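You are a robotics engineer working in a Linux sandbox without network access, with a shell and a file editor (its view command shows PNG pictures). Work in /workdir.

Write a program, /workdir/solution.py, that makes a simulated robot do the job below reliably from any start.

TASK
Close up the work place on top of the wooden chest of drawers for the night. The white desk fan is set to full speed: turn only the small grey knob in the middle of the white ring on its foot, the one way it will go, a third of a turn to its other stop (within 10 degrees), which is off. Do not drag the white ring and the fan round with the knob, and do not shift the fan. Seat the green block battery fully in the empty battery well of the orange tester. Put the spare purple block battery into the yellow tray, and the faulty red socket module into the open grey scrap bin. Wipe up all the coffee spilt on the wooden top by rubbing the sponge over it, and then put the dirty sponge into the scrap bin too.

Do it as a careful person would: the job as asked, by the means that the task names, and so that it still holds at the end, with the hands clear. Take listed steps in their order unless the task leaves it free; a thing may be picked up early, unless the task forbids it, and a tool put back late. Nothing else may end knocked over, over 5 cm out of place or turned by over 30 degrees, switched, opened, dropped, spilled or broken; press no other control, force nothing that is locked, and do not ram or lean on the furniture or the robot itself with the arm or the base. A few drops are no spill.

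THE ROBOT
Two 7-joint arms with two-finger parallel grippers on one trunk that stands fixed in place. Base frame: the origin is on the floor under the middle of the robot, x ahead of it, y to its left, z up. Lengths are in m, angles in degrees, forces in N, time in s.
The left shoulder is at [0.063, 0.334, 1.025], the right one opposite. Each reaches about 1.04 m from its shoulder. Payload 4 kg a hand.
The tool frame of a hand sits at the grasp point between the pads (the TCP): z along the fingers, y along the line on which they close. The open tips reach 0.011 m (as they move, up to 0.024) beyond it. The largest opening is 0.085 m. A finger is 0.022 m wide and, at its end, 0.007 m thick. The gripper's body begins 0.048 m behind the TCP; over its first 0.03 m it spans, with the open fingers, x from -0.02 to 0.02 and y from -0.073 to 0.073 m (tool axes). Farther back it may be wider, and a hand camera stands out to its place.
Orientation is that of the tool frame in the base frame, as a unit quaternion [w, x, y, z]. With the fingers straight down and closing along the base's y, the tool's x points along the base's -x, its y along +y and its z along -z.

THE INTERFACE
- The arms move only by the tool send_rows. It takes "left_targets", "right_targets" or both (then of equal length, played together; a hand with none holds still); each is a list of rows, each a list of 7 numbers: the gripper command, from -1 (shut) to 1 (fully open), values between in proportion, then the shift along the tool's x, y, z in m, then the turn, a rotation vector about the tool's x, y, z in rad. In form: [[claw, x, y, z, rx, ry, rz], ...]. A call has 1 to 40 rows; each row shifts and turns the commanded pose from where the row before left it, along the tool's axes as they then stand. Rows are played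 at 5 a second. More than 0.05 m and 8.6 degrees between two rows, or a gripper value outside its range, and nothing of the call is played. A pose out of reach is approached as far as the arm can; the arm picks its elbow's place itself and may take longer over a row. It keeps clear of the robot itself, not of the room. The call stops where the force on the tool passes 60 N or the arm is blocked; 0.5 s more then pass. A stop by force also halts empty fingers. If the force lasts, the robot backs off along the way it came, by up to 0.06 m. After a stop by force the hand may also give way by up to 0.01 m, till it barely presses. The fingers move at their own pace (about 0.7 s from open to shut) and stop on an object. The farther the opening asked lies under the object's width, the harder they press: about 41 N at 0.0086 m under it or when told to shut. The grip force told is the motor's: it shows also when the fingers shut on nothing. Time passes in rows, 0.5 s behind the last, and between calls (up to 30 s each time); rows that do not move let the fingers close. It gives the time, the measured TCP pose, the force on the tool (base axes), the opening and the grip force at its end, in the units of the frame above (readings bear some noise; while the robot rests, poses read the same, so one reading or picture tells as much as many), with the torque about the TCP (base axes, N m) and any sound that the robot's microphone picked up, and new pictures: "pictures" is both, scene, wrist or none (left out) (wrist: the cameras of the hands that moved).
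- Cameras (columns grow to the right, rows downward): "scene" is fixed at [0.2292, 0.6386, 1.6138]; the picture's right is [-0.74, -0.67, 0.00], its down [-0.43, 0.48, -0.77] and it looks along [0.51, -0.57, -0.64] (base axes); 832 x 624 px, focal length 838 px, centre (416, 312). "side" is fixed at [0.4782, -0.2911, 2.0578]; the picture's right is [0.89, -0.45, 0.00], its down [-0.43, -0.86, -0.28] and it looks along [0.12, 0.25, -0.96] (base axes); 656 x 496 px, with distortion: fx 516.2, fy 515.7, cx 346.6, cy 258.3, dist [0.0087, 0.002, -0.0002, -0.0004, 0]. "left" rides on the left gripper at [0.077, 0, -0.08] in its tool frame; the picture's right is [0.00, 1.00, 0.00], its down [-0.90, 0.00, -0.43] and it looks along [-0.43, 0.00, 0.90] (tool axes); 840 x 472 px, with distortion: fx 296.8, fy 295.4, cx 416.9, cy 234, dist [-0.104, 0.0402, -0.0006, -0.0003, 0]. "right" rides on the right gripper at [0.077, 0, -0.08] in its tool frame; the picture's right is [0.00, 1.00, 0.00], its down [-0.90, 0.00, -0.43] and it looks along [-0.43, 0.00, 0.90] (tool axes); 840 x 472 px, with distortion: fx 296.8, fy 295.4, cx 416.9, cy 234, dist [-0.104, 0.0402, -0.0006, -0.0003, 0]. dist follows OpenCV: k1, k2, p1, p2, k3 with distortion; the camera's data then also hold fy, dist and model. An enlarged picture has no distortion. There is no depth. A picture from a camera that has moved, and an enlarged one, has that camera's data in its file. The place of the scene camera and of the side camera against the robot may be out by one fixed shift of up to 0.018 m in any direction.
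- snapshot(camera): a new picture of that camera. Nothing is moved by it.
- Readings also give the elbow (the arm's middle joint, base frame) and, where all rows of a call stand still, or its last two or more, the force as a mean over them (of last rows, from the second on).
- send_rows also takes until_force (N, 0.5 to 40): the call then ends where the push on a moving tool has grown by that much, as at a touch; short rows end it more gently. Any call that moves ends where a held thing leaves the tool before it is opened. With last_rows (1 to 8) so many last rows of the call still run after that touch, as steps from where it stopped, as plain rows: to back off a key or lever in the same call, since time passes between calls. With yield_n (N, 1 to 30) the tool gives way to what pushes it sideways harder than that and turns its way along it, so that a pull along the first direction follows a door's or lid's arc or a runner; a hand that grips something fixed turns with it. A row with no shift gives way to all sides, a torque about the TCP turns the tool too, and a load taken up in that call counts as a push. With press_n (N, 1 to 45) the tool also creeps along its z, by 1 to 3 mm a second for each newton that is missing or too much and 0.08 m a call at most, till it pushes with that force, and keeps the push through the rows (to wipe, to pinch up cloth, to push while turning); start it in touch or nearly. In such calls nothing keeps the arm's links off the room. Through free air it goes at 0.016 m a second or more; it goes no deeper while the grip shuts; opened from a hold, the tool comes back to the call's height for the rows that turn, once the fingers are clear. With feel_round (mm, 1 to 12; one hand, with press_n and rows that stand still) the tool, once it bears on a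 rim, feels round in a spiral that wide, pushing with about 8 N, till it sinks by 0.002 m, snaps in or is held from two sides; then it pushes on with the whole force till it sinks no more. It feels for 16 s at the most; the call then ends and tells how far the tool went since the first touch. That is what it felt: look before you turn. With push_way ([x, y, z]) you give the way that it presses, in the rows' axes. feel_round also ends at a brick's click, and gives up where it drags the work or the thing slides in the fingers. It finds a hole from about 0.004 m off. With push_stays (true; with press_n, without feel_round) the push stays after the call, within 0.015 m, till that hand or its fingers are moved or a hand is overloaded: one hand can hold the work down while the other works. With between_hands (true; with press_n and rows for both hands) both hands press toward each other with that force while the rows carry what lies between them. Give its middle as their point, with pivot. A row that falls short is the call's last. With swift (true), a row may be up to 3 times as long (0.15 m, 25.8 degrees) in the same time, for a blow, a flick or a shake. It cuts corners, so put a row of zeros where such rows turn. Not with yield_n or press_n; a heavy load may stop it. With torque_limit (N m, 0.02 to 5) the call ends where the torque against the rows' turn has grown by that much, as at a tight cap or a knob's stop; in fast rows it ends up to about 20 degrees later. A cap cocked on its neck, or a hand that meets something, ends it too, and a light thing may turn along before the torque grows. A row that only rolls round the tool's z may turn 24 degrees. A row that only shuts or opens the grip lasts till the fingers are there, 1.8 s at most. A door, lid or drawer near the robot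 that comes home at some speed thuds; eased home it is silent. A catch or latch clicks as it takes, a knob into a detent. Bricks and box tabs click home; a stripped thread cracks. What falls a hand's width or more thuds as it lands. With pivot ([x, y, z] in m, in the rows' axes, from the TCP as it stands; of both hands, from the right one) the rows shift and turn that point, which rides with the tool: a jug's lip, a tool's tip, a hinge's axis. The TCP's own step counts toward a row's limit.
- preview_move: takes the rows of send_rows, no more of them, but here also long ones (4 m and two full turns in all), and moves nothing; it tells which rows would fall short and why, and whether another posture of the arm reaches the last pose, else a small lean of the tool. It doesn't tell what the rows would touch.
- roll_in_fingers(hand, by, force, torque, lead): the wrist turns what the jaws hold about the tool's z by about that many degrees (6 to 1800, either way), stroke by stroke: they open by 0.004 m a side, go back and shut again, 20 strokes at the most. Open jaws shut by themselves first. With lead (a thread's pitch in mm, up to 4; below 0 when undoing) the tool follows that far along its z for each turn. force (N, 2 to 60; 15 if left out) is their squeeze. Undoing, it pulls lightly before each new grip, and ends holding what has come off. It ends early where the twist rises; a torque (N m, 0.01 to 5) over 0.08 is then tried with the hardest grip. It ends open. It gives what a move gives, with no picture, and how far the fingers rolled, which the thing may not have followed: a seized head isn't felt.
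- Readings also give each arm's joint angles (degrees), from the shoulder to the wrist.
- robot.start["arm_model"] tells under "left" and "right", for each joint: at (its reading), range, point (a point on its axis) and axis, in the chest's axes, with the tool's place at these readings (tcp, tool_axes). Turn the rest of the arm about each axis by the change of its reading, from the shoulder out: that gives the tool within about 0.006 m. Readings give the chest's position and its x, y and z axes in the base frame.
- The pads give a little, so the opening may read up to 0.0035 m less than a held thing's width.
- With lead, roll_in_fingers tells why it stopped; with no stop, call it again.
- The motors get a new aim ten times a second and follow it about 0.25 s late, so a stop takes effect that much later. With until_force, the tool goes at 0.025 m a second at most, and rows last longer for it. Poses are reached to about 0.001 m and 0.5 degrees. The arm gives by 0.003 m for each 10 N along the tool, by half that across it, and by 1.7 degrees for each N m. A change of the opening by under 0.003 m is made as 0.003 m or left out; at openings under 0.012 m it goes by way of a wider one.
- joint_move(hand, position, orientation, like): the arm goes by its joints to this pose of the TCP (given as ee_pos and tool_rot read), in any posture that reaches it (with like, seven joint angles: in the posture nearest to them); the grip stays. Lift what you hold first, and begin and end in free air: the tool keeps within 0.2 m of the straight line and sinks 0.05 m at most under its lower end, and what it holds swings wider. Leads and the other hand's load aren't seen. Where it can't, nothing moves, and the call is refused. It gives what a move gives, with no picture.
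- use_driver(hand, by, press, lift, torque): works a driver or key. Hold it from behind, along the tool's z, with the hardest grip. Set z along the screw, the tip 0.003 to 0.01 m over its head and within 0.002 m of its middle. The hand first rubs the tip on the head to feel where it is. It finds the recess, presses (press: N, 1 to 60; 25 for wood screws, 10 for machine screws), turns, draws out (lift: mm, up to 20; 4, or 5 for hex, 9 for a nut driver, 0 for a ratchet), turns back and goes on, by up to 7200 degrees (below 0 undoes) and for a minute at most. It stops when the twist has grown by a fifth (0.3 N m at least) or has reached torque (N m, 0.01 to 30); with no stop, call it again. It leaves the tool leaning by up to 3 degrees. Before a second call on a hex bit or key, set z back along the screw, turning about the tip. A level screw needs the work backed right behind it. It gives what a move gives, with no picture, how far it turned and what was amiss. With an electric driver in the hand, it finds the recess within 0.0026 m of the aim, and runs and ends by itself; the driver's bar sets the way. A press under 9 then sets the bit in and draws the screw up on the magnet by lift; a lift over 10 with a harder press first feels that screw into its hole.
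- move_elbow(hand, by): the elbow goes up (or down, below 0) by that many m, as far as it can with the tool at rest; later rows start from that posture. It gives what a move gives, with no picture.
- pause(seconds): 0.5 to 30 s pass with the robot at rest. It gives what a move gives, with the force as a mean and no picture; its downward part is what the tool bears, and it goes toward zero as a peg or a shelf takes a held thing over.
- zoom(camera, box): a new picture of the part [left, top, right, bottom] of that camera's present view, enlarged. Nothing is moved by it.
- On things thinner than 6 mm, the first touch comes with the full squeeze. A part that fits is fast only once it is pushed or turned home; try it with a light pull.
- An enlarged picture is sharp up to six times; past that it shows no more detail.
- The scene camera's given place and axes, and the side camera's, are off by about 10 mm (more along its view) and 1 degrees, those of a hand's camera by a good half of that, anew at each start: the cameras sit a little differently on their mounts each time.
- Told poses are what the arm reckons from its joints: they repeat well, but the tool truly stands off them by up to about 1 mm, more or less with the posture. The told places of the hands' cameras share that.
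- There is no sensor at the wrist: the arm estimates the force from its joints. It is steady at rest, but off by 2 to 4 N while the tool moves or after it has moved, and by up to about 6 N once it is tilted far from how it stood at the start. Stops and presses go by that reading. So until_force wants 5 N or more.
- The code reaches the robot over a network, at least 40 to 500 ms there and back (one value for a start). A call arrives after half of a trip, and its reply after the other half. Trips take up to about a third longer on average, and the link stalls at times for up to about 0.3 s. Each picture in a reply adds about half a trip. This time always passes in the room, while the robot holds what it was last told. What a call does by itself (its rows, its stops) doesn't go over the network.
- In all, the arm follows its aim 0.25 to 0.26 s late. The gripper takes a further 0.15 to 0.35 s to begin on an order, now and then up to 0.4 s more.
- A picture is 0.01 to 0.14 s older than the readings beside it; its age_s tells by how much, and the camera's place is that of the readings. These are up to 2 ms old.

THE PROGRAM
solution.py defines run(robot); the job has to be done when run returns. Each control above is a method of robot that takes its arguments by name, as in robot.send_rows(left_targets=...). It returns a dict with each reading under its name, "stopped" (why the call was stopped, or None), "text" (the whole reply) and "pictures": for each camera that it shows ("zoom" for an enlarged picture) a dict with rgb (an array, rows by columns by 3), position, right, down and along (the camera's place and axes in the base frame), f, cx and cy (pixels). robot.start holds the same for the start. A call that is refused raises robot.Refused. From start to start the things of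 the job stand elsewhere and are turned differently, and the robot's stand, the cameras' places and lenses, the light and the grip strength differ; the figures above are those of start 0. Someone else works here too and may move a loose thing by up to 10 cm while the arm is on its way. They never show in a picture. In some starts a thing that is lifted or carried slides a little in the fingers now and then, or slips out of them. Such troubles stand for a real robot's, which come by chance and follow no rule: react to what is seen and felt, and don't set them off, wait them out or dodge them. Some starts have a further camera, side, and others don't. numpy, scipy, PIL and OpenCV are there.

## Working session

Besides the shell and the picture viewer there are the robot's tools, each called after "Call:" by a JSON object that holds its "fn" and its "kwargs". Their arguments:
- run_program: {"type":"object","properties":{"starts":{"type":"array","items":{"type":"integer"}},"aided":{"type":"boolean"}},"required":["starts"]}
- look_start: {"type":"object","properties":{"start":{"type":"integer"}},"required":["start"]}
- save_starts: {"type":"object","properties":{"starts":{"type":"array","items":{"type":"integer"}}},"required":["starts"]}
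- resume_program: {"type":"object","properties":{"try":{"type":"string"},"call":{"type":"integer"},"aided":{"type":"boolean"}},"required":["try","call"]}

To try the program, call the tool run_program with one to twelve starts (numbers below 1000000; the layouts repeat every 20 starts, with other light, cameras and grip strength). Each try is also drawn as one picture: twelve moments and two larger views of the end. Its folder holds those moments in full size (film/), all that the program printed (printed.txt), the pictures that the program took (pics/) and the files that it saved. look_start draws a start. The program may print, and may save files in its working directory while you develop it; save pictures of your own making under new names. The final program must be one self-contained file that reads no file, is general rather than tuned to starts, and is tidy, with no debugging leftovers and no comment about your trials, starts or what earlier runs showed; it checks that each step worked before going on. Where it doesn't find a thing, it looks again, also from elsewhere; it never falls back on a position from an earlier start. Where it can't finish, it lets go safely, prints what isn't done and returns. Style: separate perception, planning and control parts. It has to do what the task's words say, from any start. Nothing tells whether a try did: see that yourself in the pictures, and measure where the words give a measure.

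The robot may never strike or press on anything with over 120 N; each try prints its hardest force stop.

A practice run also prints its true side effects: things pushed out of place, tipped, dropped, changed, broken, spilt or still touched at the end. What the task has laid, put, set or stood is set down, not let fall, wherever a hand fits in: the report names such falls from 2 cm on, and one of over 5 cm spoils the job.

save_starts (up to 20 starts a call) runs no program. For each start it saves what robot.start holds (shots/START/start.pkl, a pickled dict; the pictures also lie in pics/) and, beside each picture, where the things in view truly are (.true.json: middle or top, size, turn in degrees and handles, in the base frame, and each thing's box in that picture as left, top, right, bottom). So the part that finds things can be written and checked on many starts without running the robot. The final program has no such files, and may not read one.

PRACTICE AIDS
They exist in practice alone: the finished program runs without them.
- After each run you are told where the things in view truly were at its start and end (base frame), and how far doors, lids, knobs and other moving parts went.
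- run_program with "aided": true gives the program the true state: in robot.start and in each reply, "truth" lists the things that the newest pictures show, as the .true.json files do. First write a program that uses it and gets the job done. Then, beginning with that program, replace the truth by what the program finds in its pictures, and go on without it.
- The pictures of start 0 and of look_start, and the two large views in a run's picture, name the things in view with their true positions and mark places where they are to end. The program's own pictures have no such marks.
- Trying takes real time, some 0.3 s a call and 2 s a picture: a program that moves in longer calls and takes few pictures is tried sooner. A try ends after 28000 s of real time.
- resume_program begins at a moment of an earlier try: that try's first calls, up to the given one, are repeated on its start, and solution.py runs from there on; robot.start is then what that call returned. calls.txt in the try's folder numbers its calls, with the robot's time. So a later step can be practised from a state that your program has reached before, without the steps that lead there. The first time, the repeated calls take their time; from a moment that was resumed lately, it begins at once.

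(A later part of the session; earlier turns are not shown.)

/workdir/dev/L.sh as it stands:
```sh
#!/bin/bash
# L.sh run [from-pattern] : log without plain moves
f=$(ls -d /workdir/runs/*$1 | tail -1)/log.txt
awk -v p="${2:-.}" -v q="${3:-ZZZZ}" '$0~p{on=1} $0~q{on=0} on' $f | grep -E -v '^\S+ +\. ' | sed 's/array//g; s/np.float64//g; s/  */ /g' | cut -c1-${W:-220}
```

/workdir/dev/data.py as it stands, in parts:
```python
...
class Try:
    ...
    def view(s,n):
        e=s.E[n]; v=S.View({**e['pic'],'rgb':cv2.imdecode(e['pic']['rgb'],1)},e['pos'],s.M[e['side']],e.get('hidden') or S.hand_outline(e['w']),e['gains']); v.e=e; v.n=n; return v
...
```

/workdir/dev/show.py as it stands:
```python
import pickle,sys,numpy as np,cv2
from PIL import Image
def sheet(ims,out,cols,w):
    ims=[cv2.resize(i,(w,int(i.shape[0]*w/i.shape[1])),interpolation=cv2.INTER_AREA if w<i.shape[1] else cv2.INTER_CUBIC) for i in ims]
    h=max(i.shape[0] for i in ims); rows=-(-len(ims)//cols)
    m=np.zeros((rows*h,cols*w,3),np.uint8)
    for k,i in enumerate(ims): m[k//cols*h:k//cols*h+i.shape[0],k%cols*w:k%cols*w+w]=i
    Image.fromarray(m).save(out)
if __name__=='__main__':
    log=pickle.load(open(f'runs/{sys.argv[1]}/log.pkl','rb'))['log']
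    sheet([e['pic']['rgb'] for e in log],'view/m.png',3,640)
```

```bash
cd /workdir && for r in runs/022_* runs/014_*; do echo -n "$r "; awk '/switch the/{on=1} /seat the/{on=0} on' $r/log.txt | grep -m1 knob | cut -c8-70 | tr '\n' ' '; awk '/switch the/{on=1} /seat the/{on=0} on' $r/log.txt | grep -E 'send r 1[3-7] |move r' | sed -E 's/.*(send|move) r ([0-9]+) \[[^]]*\] (\[[^]]*\]).*/\1\3/; s/  */ /g' | tr '\n' ' '; echo; done; grep -n "def at_knob" -A12 src/c_planning.py; cat dev/tail.py | head -120
```

```text
runs/022_start181  knob [ 0.6976 -0.4642  0.876 ] 45.0 120.0 -14.99999999999999 send[ 31 46 22 115 -72 -45 15] 
runs/022_start182  knob [ 0.7473 -0.413   0.8762] 44.5 120.0 -15.500000000000025 send[ 34 50 21 102 -86 -45 30] 
runs/022_start183  knob [ 0.6969 -0.4145  0.8761] 45.0 120.0 -15.000000000000027 move[ 34 46 18 112 -81 -49 22] send[ 52 54 46 113 -86 -28 18] move[ 34 46 18 112 -81 -49 21] 
runs/022_start184  knob [ 0.6985 -0.414   0.876 ] 45.0 120.0 -15.000000000000018 send[ 39 47 26 112 -82 -44 21] move[ 35 46 20 112 -81 -48 22] 
runs/022_start186  knob [ 0.7466 -0.4146  0.8763] 45.0 120.0 -14.99999999999999 move[ 31 49 18 102 -84 -47 30] send[ 50 58 50 104 -97 -23 30] move[ 32 49 19 103 -84 -46 29] 
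runs/022_start187  knob [ 0.6977 -0.4131  0.8761] 44.5 120.0 -15.500000000000025 send[ 30 46 11 111 -80 -54 23] 
runs/022_start189  knob [ 0.697  -0.3637  0.8761] 44.5 120.0 -15.500000000000025 move[ 41 48 19 107 -92 -50 29] send[ 57 55 46 108 -104 -31 33] move[ 38 48 15 107 -90 -53 28] 
runs/022_start190  knob [ 0.7479 -0.4162  0.876 ] 44.5 120.0 -15.500000000000025 move[ 33 50 20 102 -86 -46 30] send[ 62 85 88 103 -72 20 -14] move[ 57 68 66 103 46 10 -121] move[ 28 49 49 132 16 -63 -39] move[ 25 20 44 99 155 -44 -158] 
runs/022_start192 
runs/022_start194  knob [ 0.748  -0.4137  0.8759] 45.0 120.0 -14.99999999999999 send[ 35 50 23 102 -86 -44 29] 
runs/022_start197  knob [ 0.6955 -0.4134  0.8761] 45.0 120.0 -15.000000000000027 move[ 34 46 17 112 -81 -50 22] send[ 52 53 45 113 -86 -29 19] move[ 31 46 13 112 -80 -53 22] 
runs/022_start198  knob [ 0.6973 -0.4638  0.876 ] 45.0 120.0 -14.99999999999999 send[ 15 44 -1 115 -69 -59 22] 
runs/014_start160  knob [ 0.6982 -0.4138  0.8762] 44.5 120.0 -15.500000000000025 send[ 37 47 22 111 -83 -47 23] 
runs/014_start164  knob [ 0.6976 -0.4139  0.8762] 45.0 120.0 -15.000000000000027 send[ 24 45 4 111 -79 -58 25] 
runs/014_start165  knob [ 0.6975 -0.3636  0.8761] 44.5 120.0 -15.500000000000025 send[ 54 53 40 107 -101 -36 32] move[ 36 47 12 107 -90 -55 29] 
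runs/014_start166  knob [ 0.7475 -0.4146  0.8759] 44.5 120.0 -15.500000000000025 send[ 38 51 29 102 -89 -39 30] move[ 27 48 11 102 -83 -52 31] 
runs/014_start168  knob [ 0.6973 -0.414   0.8758] 45.0 120.0 -14.99999999999999 send[ 53 54 48 112 -88 -27 19] move[ 23 45 1 111 -78 -60 25] 
runs/014_start169  knob [ 0.6961 -0.3652  0.876 ] 44.5 120.0 -15.500000000000025 send[ 34 46 9 108 -88 -57 28] 
runs/014_start170  knob [ 0.7477 -0.4143  0.8762] 44.5 120.0 -15.500000000000016 move[ 32 50 19 102 -86 -46 31] send[ 62 85 88 103 -72 20 -14] move[ 57 68 66 102 44 10 -119] move[ 24 46 43 132 14 -62 -34] move[-28 19 -28 98 16 41 -13] 
runs/014_start171  knob [ 0.6962 -0.4136  0.8763] 45.0 120.0 -15.000000000000027 send[ 24 45 2 111 -79 -59 25] 
runs/014_start173  knob [ 0.6982 -0.3638  0.8761] 44.5 120.0 -15.500000000000016 send[ 50 51 33 107 -97 -41 29] move[ 41 48 19 107 -91 -50 28] 
runs/014_start175  knob [ 0.6967 -0.4119  0.876 ] 44.5 120.0 -15.500000000000025 send[ 56 57 52 112 -92 -23 21] move[ 34 46 18 111 -82 -50 23] 
runs/014_start176  knob [ 0.6965 -0.4139  0.8762] 44.5 120.0 -15.500000000000025 send[ 37 47 21 111 -83 -48 23] 
runs/014_start179  knob [ 0.6983 -0.4631  0.8761] 45.0 120.0 -14.99999999999999 send[ 30 46 21 115 -71 -46 15] 
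689:def at_knob(centre, way, back=0.0):
690-    """The tool pose, almost level and under the fan's head, in which the pads lie beside the knob."""
691-    return backed(tool_pose(centre + 0.017 * Z, way + 180, 68, way), 0.012 + back)


# ---------------- DEV TAIL ----------------
import pickle, time, traceback
np.set_printoptions(suppress=True, linewidth=200, precision=4)
LOG = open('log.txt', 'w'); TRUTH = {}; PICS = []; NOW = {}
def say(*a): print(f"[{NOW.get('clock',0):.0f}|{NOW.get('n',0)}]", *a, file=LOG, flush=True)
def note_truth(rep):
    for t in rep.get('truth') or []:
        if 'centre' in t: TRUTH.setdefault(t['name'], {})
    for n in {t['name'] for t in rep.get('truth') or [] if 'centre' in t}:
        TRUTH[n] = [t for t in rep['truth'] if t['name'] == n and 'centre' in t]
TN = {'green battery':'block battery','purple battery':'block battery','red module':'socket module','sponge':'sponge','tray':'parts tray','scrap bin':'scrap bin'}
def truth_of(kind, p):
    ts = [t for n, l in TRUTH.items() for t in l if n == TN.get(kind.name) or (kind is TESTER and n.endswith('tester'))]
    return min(ts, key=lambda t: length(np.array(t['centre']) - p), default=None)
def tyaw(t):
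    if 'yaw' in t: return t['yaw']
    c = np.array(t['corners']); return heading(max(c[1]-c[0], c[2]-c[1], key=length))
def versus(kind, pose):
    t = truth_of(kind, pose[:3, 3])
    if t is None: return pose[:3, 3].round(3), round(float(heading(pose[:, 0])))
    return 'err', ((pose[:3, 3] - t['centre']) * 1000).round(1), round(float(wrap(heading(pose[:, 0]) - tyaw(t), 180)), 1), 'tilt', t.get('tilt')
def delta(a, b):
    return ((a[:3, 3] - b[:3, 3]) * 1000).round(1), np.degrees(Rotation.from_matrix(a[:3, :3] @ b[:3, :3].T).as_rotvec()).round(1)
def true_held(arm):
    p = arm.pose @ arm.grasp.held; t = truth_of(arm.load, p[:3, 3])
    if t is None: return None
    return ((np.array(t['centre']) - p[:3, 3]) @ arm.pose[:3, :3] * 1000).round(1), 'tilt', t.get('tilt'), round(float(np.degrees(np.arccos(min(1, abs(p[2, 2]))))))
def true_low(kind):
    if not NOW.get('aided'): return ''
    a = NOW['job'].arms[NOW['side']]; note_truth(NOW['robot'].r.snapshot(camera=a.side)); NOW['n'] += 1
    t = truth_of(kind, a.pose[:3, 3])
    return t and {k: t[k] for k in t if k in ('centre', 'tilt', 'yaw', 'foot_top_z', 'top_z')}
def describe(t):
    if t is None: return 'NONE'
    h = t.grasp.held
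    return f"{type(t.goal).__name__} {t.grasp.side} w{t.grasp.width*1000:.0f} p{np.degrees(np.arccos(min(1,abs(h[2,2])))):.0f} sk{t.grasp.skew} L{np.degrees(np.arccos(min(1,-t.release.pose[2,2]))):.0f} c{t.cost*1000:.0f} f{t.release.fall*1000:.0f} at {t.release.pose[:3,3].round(3)}"
class Spy:
    def __init__(s, r): s.r = r; s.start = r.start; s.Refused = r.Refused
    def __getattr__(s, name):
        def call(**k):
            NOW['n'] = NOW.get('n', 0) + 1
            rep = getattr(s.r, name)(**k); NOW['clock'] = rep.get('clock', NOW.get('clock', 0)); note_truth(rep)
            h = k.get('hand') or k.get('camera') or ('left' if 'left_targets' in k else 'right'); NOW['side'] = h
            if name not in ('snapshot', 'zoom'):
                snd = [w for w in ('click', 'thud', 'crack') if w in rep['text']]
                say('   .', name[:4], h[0], len(k.get(h + '_targets', [])), np.round(rep[h + '_ee_pos'], 4), np.round(rep[h + '_joint angles']).astype(int), rep[h + '_wrist_force'], rep[h + '_gripper_width'], rep[h + '_grip_force'], 'STOP ' + rep['stopped'] if rep['stopped'] else '', *snd)
            return rep
        return call
_View = View.__init__
def _vinit(s, picture, position, mount, hidden, gains=None):
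    _View(s, picture, position, mount, hidden, gains); s.n = NOW.get('n')
    j = NOW['job']
    if not hasattr(j, 'scene'): return
    a = [a for a in j.arms.values() if a.mount is mount][0]
    PICS.append(dict(n=s.n, side=a.side, hidden=hidden, pic={**picture, 'rgb': cv2.imencode('.png', picture['rgb'])[1]}, pos=position, w=a.opening, gains=gains, load=a.load and a.load.name, held=a.load and a.grasp.held,
                     poses={k.name: p for k, p in j.scene.poses.items()} if j.scene else None, truth={k: list(v) for k, v in TRUTH.items()}))
View.__init__ = _vinit
_Job = Job.__init__
def _jinit(s, robot): NOW['job'] = s; _Job(s, robot)
Job.__init__ = _jinit
_run = run
def run(robot):
    NOW['robot'] = Spy(robot); NOW['aided'] = 'truth' in robot.start; note_truth(robot.start); t0 = time.time(); c0 = time.process_time()
    try: _run(NOW['robot'])
    except Exception: say(traceback.format_exc()); print(traceback.format_exc()[-600:])
    j = NOW['job']; sc = j.scene; say('real', round(time.time() - t0), 'cpu', round(time.process_time() - c0))
    pickle.dump(dict(pics=PICS, start={**robot.start, 'pictures': {h: {**robot.start['pictures'][h], 'rgb': None} for h in SIDES}}, mounts={h: a.mount.pose for h, a in j.arms.items()},
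                     scene=sc and dict(table=vars(sc.table), fan=sc.fan, clutter=sc.clutter, tray_contents=sc.tray_contents)), open('log.pkl', 'wb'))
```

```bash
cd /workdir && for s in 189 198; do W=150 dev/L.sh 022_start$s 'wipe up' | grep -v -E 'relocate|seen '; done; for r in runs/022_*; do echo $r $(grep -E 'stirred' $r/log.txt | awk '{print $3}' | tr '\n' ' ') '|' $(grep -E 'plan.*(sponge|plan on)' $r/log.txt | tail -3 | sed -E 's/.*(ForWiping|IntoBin|OntoTable) (l|r)[a-z]* (w[0-9]+ p[0-9]+) sk[-0-9]+ (L[0-9]+).*/\1 \2 \3 \4;/' | tr '\n' ' '); done; awk '/put the sponge/{on=1} on' runs/022_start190/log.txt | grep -E ' \. ' | cut -c1-130 | sed -n '12,34p'; cat dev/v.py
```

```text
[249|156] ===== wipe up the coffee
[249|156] plan sponge ForWiping left w60 p0 sk0 L0 c8 f0 at [0.7 0.148 0.872]
[264|166] strokes 4 0
[273|169] press 2.3 [-1.1, 1.5, 7.7]
[283|175] press 1.3 [-0.8, -0.1, 7.8]
[292|180] press 1.7 [-1.1, 1.4, 7.5]
[301|185] press 1.5 [0.4, 0.1, 8.6]
[310|191] explore 102 3
[313|194] explore 3 0
[313|194] coffee left []
[313|194] ===== put the sponge into the scrap bin
[313|194] plan on IntoBin left w60 p0 sk0 L15 c13 f15 at [0.837 0.278 0.889]
[330|199] release True (([-0.6, 2.1, 4.2]), ([ 0.1, -0.1, -0.1])) fall 15 {'centre': [0.84, 0.277, 0.873], 'top_z': 0.899}
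[333|203] stirred 1406
[337|208] stirred 839
[340|213] stirred 1675
[344|218] stirred 855
[348|223] stirred 850
[352|228] stirred 870
[355|233] stirred 550
[359|238] stirred 991
[363|243] stirred 493
[371|248] stirred 565
[374|253] stirred 1022
[378|258] stirred 909
[382|263] stirred 773
[386|268] stirred 1137
[389|273] stirred 947
[393|278] stirred 667
[396|283] stirred 684
[405|288] stirred 628
[408|293] stirred 872
[416|298] stirred 1232
[420|301] after {'centre': [0.799, 0.279, 1.003], 'top_z': 1.029}
[420|302] in bin sponge 8.28
[424|304] real 1322 cpu 19
[223|133] ===== wipe up the coffee
[223|133] plan sponge ForWiping left w60 p12 sk0 L12 c15 f0 at [0.671 0.009 0.874]
[241|143] strokes 5 2
[248|146] press 2.5 [0.7, 0.9, 5.8]
[258|152] press 1.6 [0.4, 1.5, 7.6]
[269|158] press 1.5 [0.0, 0.4, 7.9]
[276|163] press 1.6 [-0.7, 0.6, 6.7]
[285|168] press 1.4 [-0.2, 0.1, 5.7]
[292|173] explore 94 0
[292|173] coffee left []
[292|173] ===== put the sponge into the scrap bin
[292|173] plan on IntoBin left w60 p12 sk0 L18 c26 f24 at [0.804 0.145 0.9 ]
[308|178] release True (([-2.5, -2.1, 1.1]), ([-0. , 0.2, -0.4])) fall 24 {'centre': [0.808, 0.14, 0.877], 'top_z': 0.912}
[311|182] stirred 517
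[315|187] stirred 669
[319|192] stirred 611
[323|197] stirred 417
[326|202] stirred 497
[330|207] stirred 451
[334|212] stirred 349
[338|217] stirred 321
[342|222] stirred 368
[346|227] stirred 281
[350|232] stirred 330
[354|237] stirred 289
[358|242] stirred 398
[362|247] stirred 336
[365|252] stirred 362
[370|257] stirred 357
[373|262] stirred 367
[377|267] stirred 1696
[381|272] stirred 494
[385|277] stirred 368
[388|280] after {'centre': [0.803, 0.131, 1.004], 'top_z': 1.041}
[388|281] in bin sponge 8.09
[395|283] real 1239 cpu 19
runs/022_start181 6 4490 0 | ForWiping r w60 p24 L24; IntoBin l w60 p30 L38;
runs/022_start182 16 0 | ForWiping l w60 p12 L12; IntoBin l w60 p45 L46;
runs/022_start183 90 6611 0 | ForWiping l w60 p0 L0; IntoBin l w60 p15 L40; IntoBin l w60 p15 L40;
runs/022_start184 1126 477 199 | ForWiping l w60 p24 L24; ForWiping l w60 p24 L24;
runs/022_start186 1 0 | ForWiping l w60 p12 L12; IntoBin l w60 p45 L46;
runs/022_start187 1234 519 662 750 7103 3349 16 | ForWiping l w60 p0 L0;
runs/022_start189 1406 839 1675 855 850 870 550 991 493 565 1022 909 773 1137 947 667 684 628 872 1232 | ForWiping l w60 p0 L0;
runs/022_start190 0 503 408 330 623 1569 670 1581 184 | ForWiping l w60 p12 L12; IntoBin l w60 p15 L39;
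runs/022_start192 |
runs/022_start194 94 0 | ForWiping l w60 p0 L0; IntoBin l w60 p45 L45;
runs/022_start197 0 | ForWiping l w60 p0 L0;
runs/022_start198 517 669 611 417 497 451 349 321 368 281 330 289 398 336 362 357 367 1696 494 368 | ForWiping l w60 p12 L12;
[280|161]    . send l 3 [0.671  0.3015 0.8808] [  5  57  26  49 -32  88 -44] [0.5, 0.6, -0.9] 0.0384 4.8 
[281|162]    . send l 3 [0.675  0.3093 0.9101] [  4  57  26  44 -32  93 -45] [0.7, -0.7, 0.0] 0.0384 5.2 
[285|163]    . send l 17 [0.9104 0.2246 1.0862] [ 11  59  24  16 -20  67  -2] [-1.2, 0.4, 0.8] 0.0384 5.2 
[287|165]    . send l 7 [0.923  0.2239 1.0702] [ 10  63  24   9 -20  70  -3] [-0.5, 0.6, 1.1] 0.0384 5.3 
[288|166]    . send l 1 [0.9221 0.223  1.0707] [ 11  62  24  13 -20  67  -2] [-0.8, 0.0, 1.2] 0.0384 5.4 
[296|167]    . send l 36 [0.9316 0.2227 0.9303] [ 15  63  23  38 -23  43   3] [-0.9, 0.5, 3.4] 0.0384 5.6 
[297|169]    . send l 1 [0.9312 0.2225 0.9293] [ 15  63  23  38 -23  43   3] [-1.8, 0.0, 0.8] 0.0624 0.7 
[299|171]    . send l 1 [0.9313 0.2225 0.9297] [ 15  63  23  38 -23  43   3] [-1.8, 0.0, 0.8] 0.0704 0.1 
[300|173]    . send l 1 [0.9326 0.2236 0.9443] [ 14  62  24  36 -22  45   3] [-0.8, 0.4, 1.4] 0.0704 0.1 
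[301|174]    . send l 1 [0.9326 0.2239 0.9448] [ 14  62  24  36 -22  45   3] [-0.6, 0.7, 1.7] 0.0604 1.0 
[302|176]    . send l 1 [0.9326 0.2238 0.9447] [ 14  62  24  36 -22  45   3] [-0.6, 0.5, 1.5] 0.0704 0.0 
[303|178]    . send l 1 [0.9326 0.2239 0.9448] [ 14  62  24  36 -22  45   3] [-0.6, 0.7, 1.5] 0.0704 0.1 
[305|179]    . send l 1 [0.9326 0.2239 0.9447] [ 14  62  23  36 -22  45   3] [-0.6, 0.6, 1.7] 0.0592 1.4 
[307|181]    . send l 1 [0.9327 0.224  0.9446] [ 14  62  23  36 -22  45   3] [-0.6, 0.7, 1.5] 0.0708 0.0 
[308|183]    . send l 1 [0.9327 0.224  0.9446] [ 14  62  23  36 -22  45   3] [-0.7, 0.6, 1.3] 0.0708 0.1 
[309|184]    . send l 1 [0.9321 0.2232 0.9446] [ 14  62  23  36 -22  45   3] [-0.7, 0.9, 1.4] 0.0612 0.7 
[310|186]    . send l 1 [0.9321 0.2232 0.9445] [ 14  62  23  36 -22  45   3] [-0.6, 0.9, 1.1] 0.0708 0.0 
[311|188]    . send l 1 [0.9321 0.2232 0.9445] [ 14  62  23  36 -22  45   3] [-0.7, 0.9, 1.1] 0.0708 0.0 
[312|189]    . send l 1 [0.9322 0.2232 0.9445] [ 14  62  23  36 -22  45   3] [-0.5, 0.8, 1.3] 0.0612 1.3 
[314|191]    . send l 1 [0.9322 0.2233 0.9444] [ 14  62  23  36 -22  45   3] [-0.6, 0.8, 1.1] 0.0708 0.0 
[315|193]    . send l 1 [0.9322 0.2233 0.9444] [ 14  62  23  36 -22  45   3] [-0.5, 0.8, 1.2] 0.0708 0.0 
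[316|194]    . send l 1 [0.9322 0.2233 0.9443] [ 14  62  23  36 -22  45   3] [-0.6, 0.8, 1.4] 0.0612 0.5 
[317|196]    . send l 1 [0.9322 0.2233 0.9443] [ 14  62  23  36 -22  45   3] [-0.6, 0.8, 1.1] 0.0708 0.0 
from data import *
ims=[]
for a in sys.argv[2:]:
    tag,ns=a.split(':'); T=Try(tag)
    for n in ns.split(','):
        v=T.view(int(n)); im=v.rgb.copy()
        for k,p in (v.e['poses'] or {}).items(): draw(v,S.carry(p,KIND[k].outline),im=im) if (S.carry(S.inverse(v.camera),S.carry(p,KIND[k].outline))[:,2]>0.03).all() else 0
        if v.e['load']: draw(v,S.carry(v.tool@v.e['held'],KIND[v.e['load']].outline),(0,255,255),im)
        ims.append(im)
sheet(ims,'/workdir/view/m.png',int(sys.argv[1]),1680//int(sys.argv[1]))
```

```bash
cd /workdir/dev && python3 - <<'E'
from data import *
for t in ('022_start189','022_start198','022_start190','022_start187'):
    T=Try(t); print(t, list(T.E)[-8:])
E
cat data.py | head -60; cat x_snag.py; grep -n "def grip_opening" -B1 -A5 ../src/c_planning.py
```

```text
022_start189 [283, 286, 288, 291, 293, 296, 298, 302]
022_start198 [262, 265, 267, 270, 272, 275, 277, 281]
022_start190 [192, 195, 197, 200, 202, 205, 207, 210]
022_start187 [208, 211, 213, 216, 218, 221, 223, 226]
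import pickle,glob,sys,os,time,numpy as np,importlib,cv2
np.set_printoptions(suppress=True,linewidth=200)
sys.path.insert(0,'/workdir/dev')
from show import sheet
def build():
    src=''.join(open(f).read() for f in sorted(glob.glob('/workdir/src/*.py')))
    open('/workdir/dev/built.py','w').write(src); return src
build()
import built as S
S.say=lambda *a:None; S.delta=S.versus=S.describe=S.true_low=S.true_held=lambda *a:None
RUNS=sorted(glob.glob('/workdir/runs/009_*')+glob.glob('/workdir/runs/010_*'))
def load(run,cal=True):
    d=pickle.load(open(run+'/log.pkl','rb')); M={h:S.Mount(d['start'],h) for h in('left','right')}
    if cal and os.path.exists(run+'/cal.pkl'):
        c=pickle.load(open(run+'/cal.pkl','rb'))
        for h in M: M[h].pose=c[h]
        d['z']=c['z']
    V=[];g=None
    for e in d['log']:
        v=S.View(e['pic'],e['pos'],M[e['side']],S.hand_outline(e['w']),gains=g if e['tag'].endswith('z') else None); g=v.gains; v.tag=e['tag']; v.truth=e['truth']; V.append(v)
    T={}
    for e in [d['start']]+d['log']:
        for t in e['truth'] or []: T.setdefault((t['name'],tuple(np.round(t.get('centre',t.get('top')),2))),t)
    d.update(M=M,V=V,T=list(T.values())); return d
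def tr(d,name): return [t for t in d['T'] if t['name'].endswith(name)]
KIND={k.name:k for k in (S.GREEN,S.PURPLE,S.MODULE,S.SPONGE,S.TRAY,S.TESTER,S.BIN)}
TN={'green battery':'block battery','purple battery':'block battery','red module':'socket module','sponge':'sponge','tray':'parts tray','scrap bin':'scrap bin','tester':'continuity tester'}
class Try:
    def __init__(s,tag):
        s.dir=sorted(glob.glob(f'/workdir/runs/*{tag}'))[-1]; d=s.d=pickle.load(open(s.dir+'/log.pkl','rb'))
        s.M={h:S.Mount(d['start'],h) for h in('left','right')}
        for h in s.M: s.M[h].pose=d['mounts'][h]
        s.E={e['n']:e for e in d['pics']}; s.table=S.Table(**d['scene']['table']); s.name=s.dir[-12:]
    def view(s,n):
        e=s.E[n]; v=S.View({**e['pic'],'rgb':cv2.imdecode(e['pic']['rgb'],1)},e['pos'],s.M[e['side']],e.get('hidden') or S.hand_outline(e['w']),e['gains']); v.e=e; v.n=n; return v
    def scene(s,n):
        c=s.d['scene']; return S.Scene(s.table,c['fan'],{KIND[k]:p for k,p in s.E[n]['poses'].items()},c['clutter'],c['tray_contents'])
    def truth(s,n,kind,near):
        ts=s.E[n]['truth'].get(TN[kind.name],[]); return min(ts,key=lambda t:S.length(np.array(t['centre'])-near),default=None)
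    def find(s,word):
        import re
        return [int(re.match(r'\[\d+\|(\d+)\]',l).group(1)) for l in open(s.dir+'/log.txt') if re.search(word,l)]
def draw(v,pts,col=(255,0,255),im=None):
    im=v.rgb.copy() if im is None else im
    h=cv2.convexHull(v.pixels(pts).astype(np.int32)); cv2.polylines(im,[h],True,col,1); return im
import numpy as np, cv2, pickle
from scipy.spatial.transform import Rotation as R
LOGS=[]
def sp(rep):
    return [ {k:t[k] for k in t if k in('centre','top_z')} for t in rep.get('truth') or [] if t['name']=='sponge']
ST={}
def mv(robot,d,w=0.071,n=2,**k):
    q=ST['left_tool_rot']; M=R.from_quat([*q[1:],q[0]]).as_matrix(); t=M.T@np.array(d)/n
    r=robot.send_rows(left_targets=[[w/0.04265-1,*t,0,0,0]]*n,**k); ST.update(r); return r
def shot(robot,tag):
    r=robot.snapshot(camera='left'); print(tag,ST['clock'],ST['left_ee_pos'],ST['left_wrist_force'],sp(r))
    cv2.imwrite(tag+'.png',r['pictures']['left']['rgb'][...,::-1])
def run(robot):
    ST.update(robot.start)
    shot(robot,'a0')
    mv(robot,(0,0,-0.006)); shot(robot,'a1')
    mv(robot,(0,0,0.021)); shot(robot,'a2')
    mv(robot,(0,0,0.015)); shot(robot,'a3')
    for k in range(4):
        ST.update(robot.pause(seconds=2)); shot(robot,f'b{k}')
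298-
299:def grip_opening(kind, width):
300-    """The opening at which a thing of some width is held."""
301-    return 0.62 * width if kind is SPONGE else width
302-
303-
304-def grasps_of(kind, pose, gaps=(0.004,), pitches=(0, 15, 30, 45, 60), shares=(0, 0.5, 1)):
```

```bash
cd /workdir/dev && python3 - <<'E'
from data import *
ims=[]
for t,ns in (('022_start189',(197,208,302)),('022_start198',(176,182,281)),('022_start190',(165,172,210))):
    T=Try(t)
    for n in ns:
        n=min(T.E,key=lambda k:abs(k-n)); v=T.view(n); ims.append(cv2.resize(v.rgb[130:472,170:670],None,fx=1.12,fy=1.12))
sheet(ims,'/workdir/view/m.png',3,560)
E
```

```text
(no output)
```

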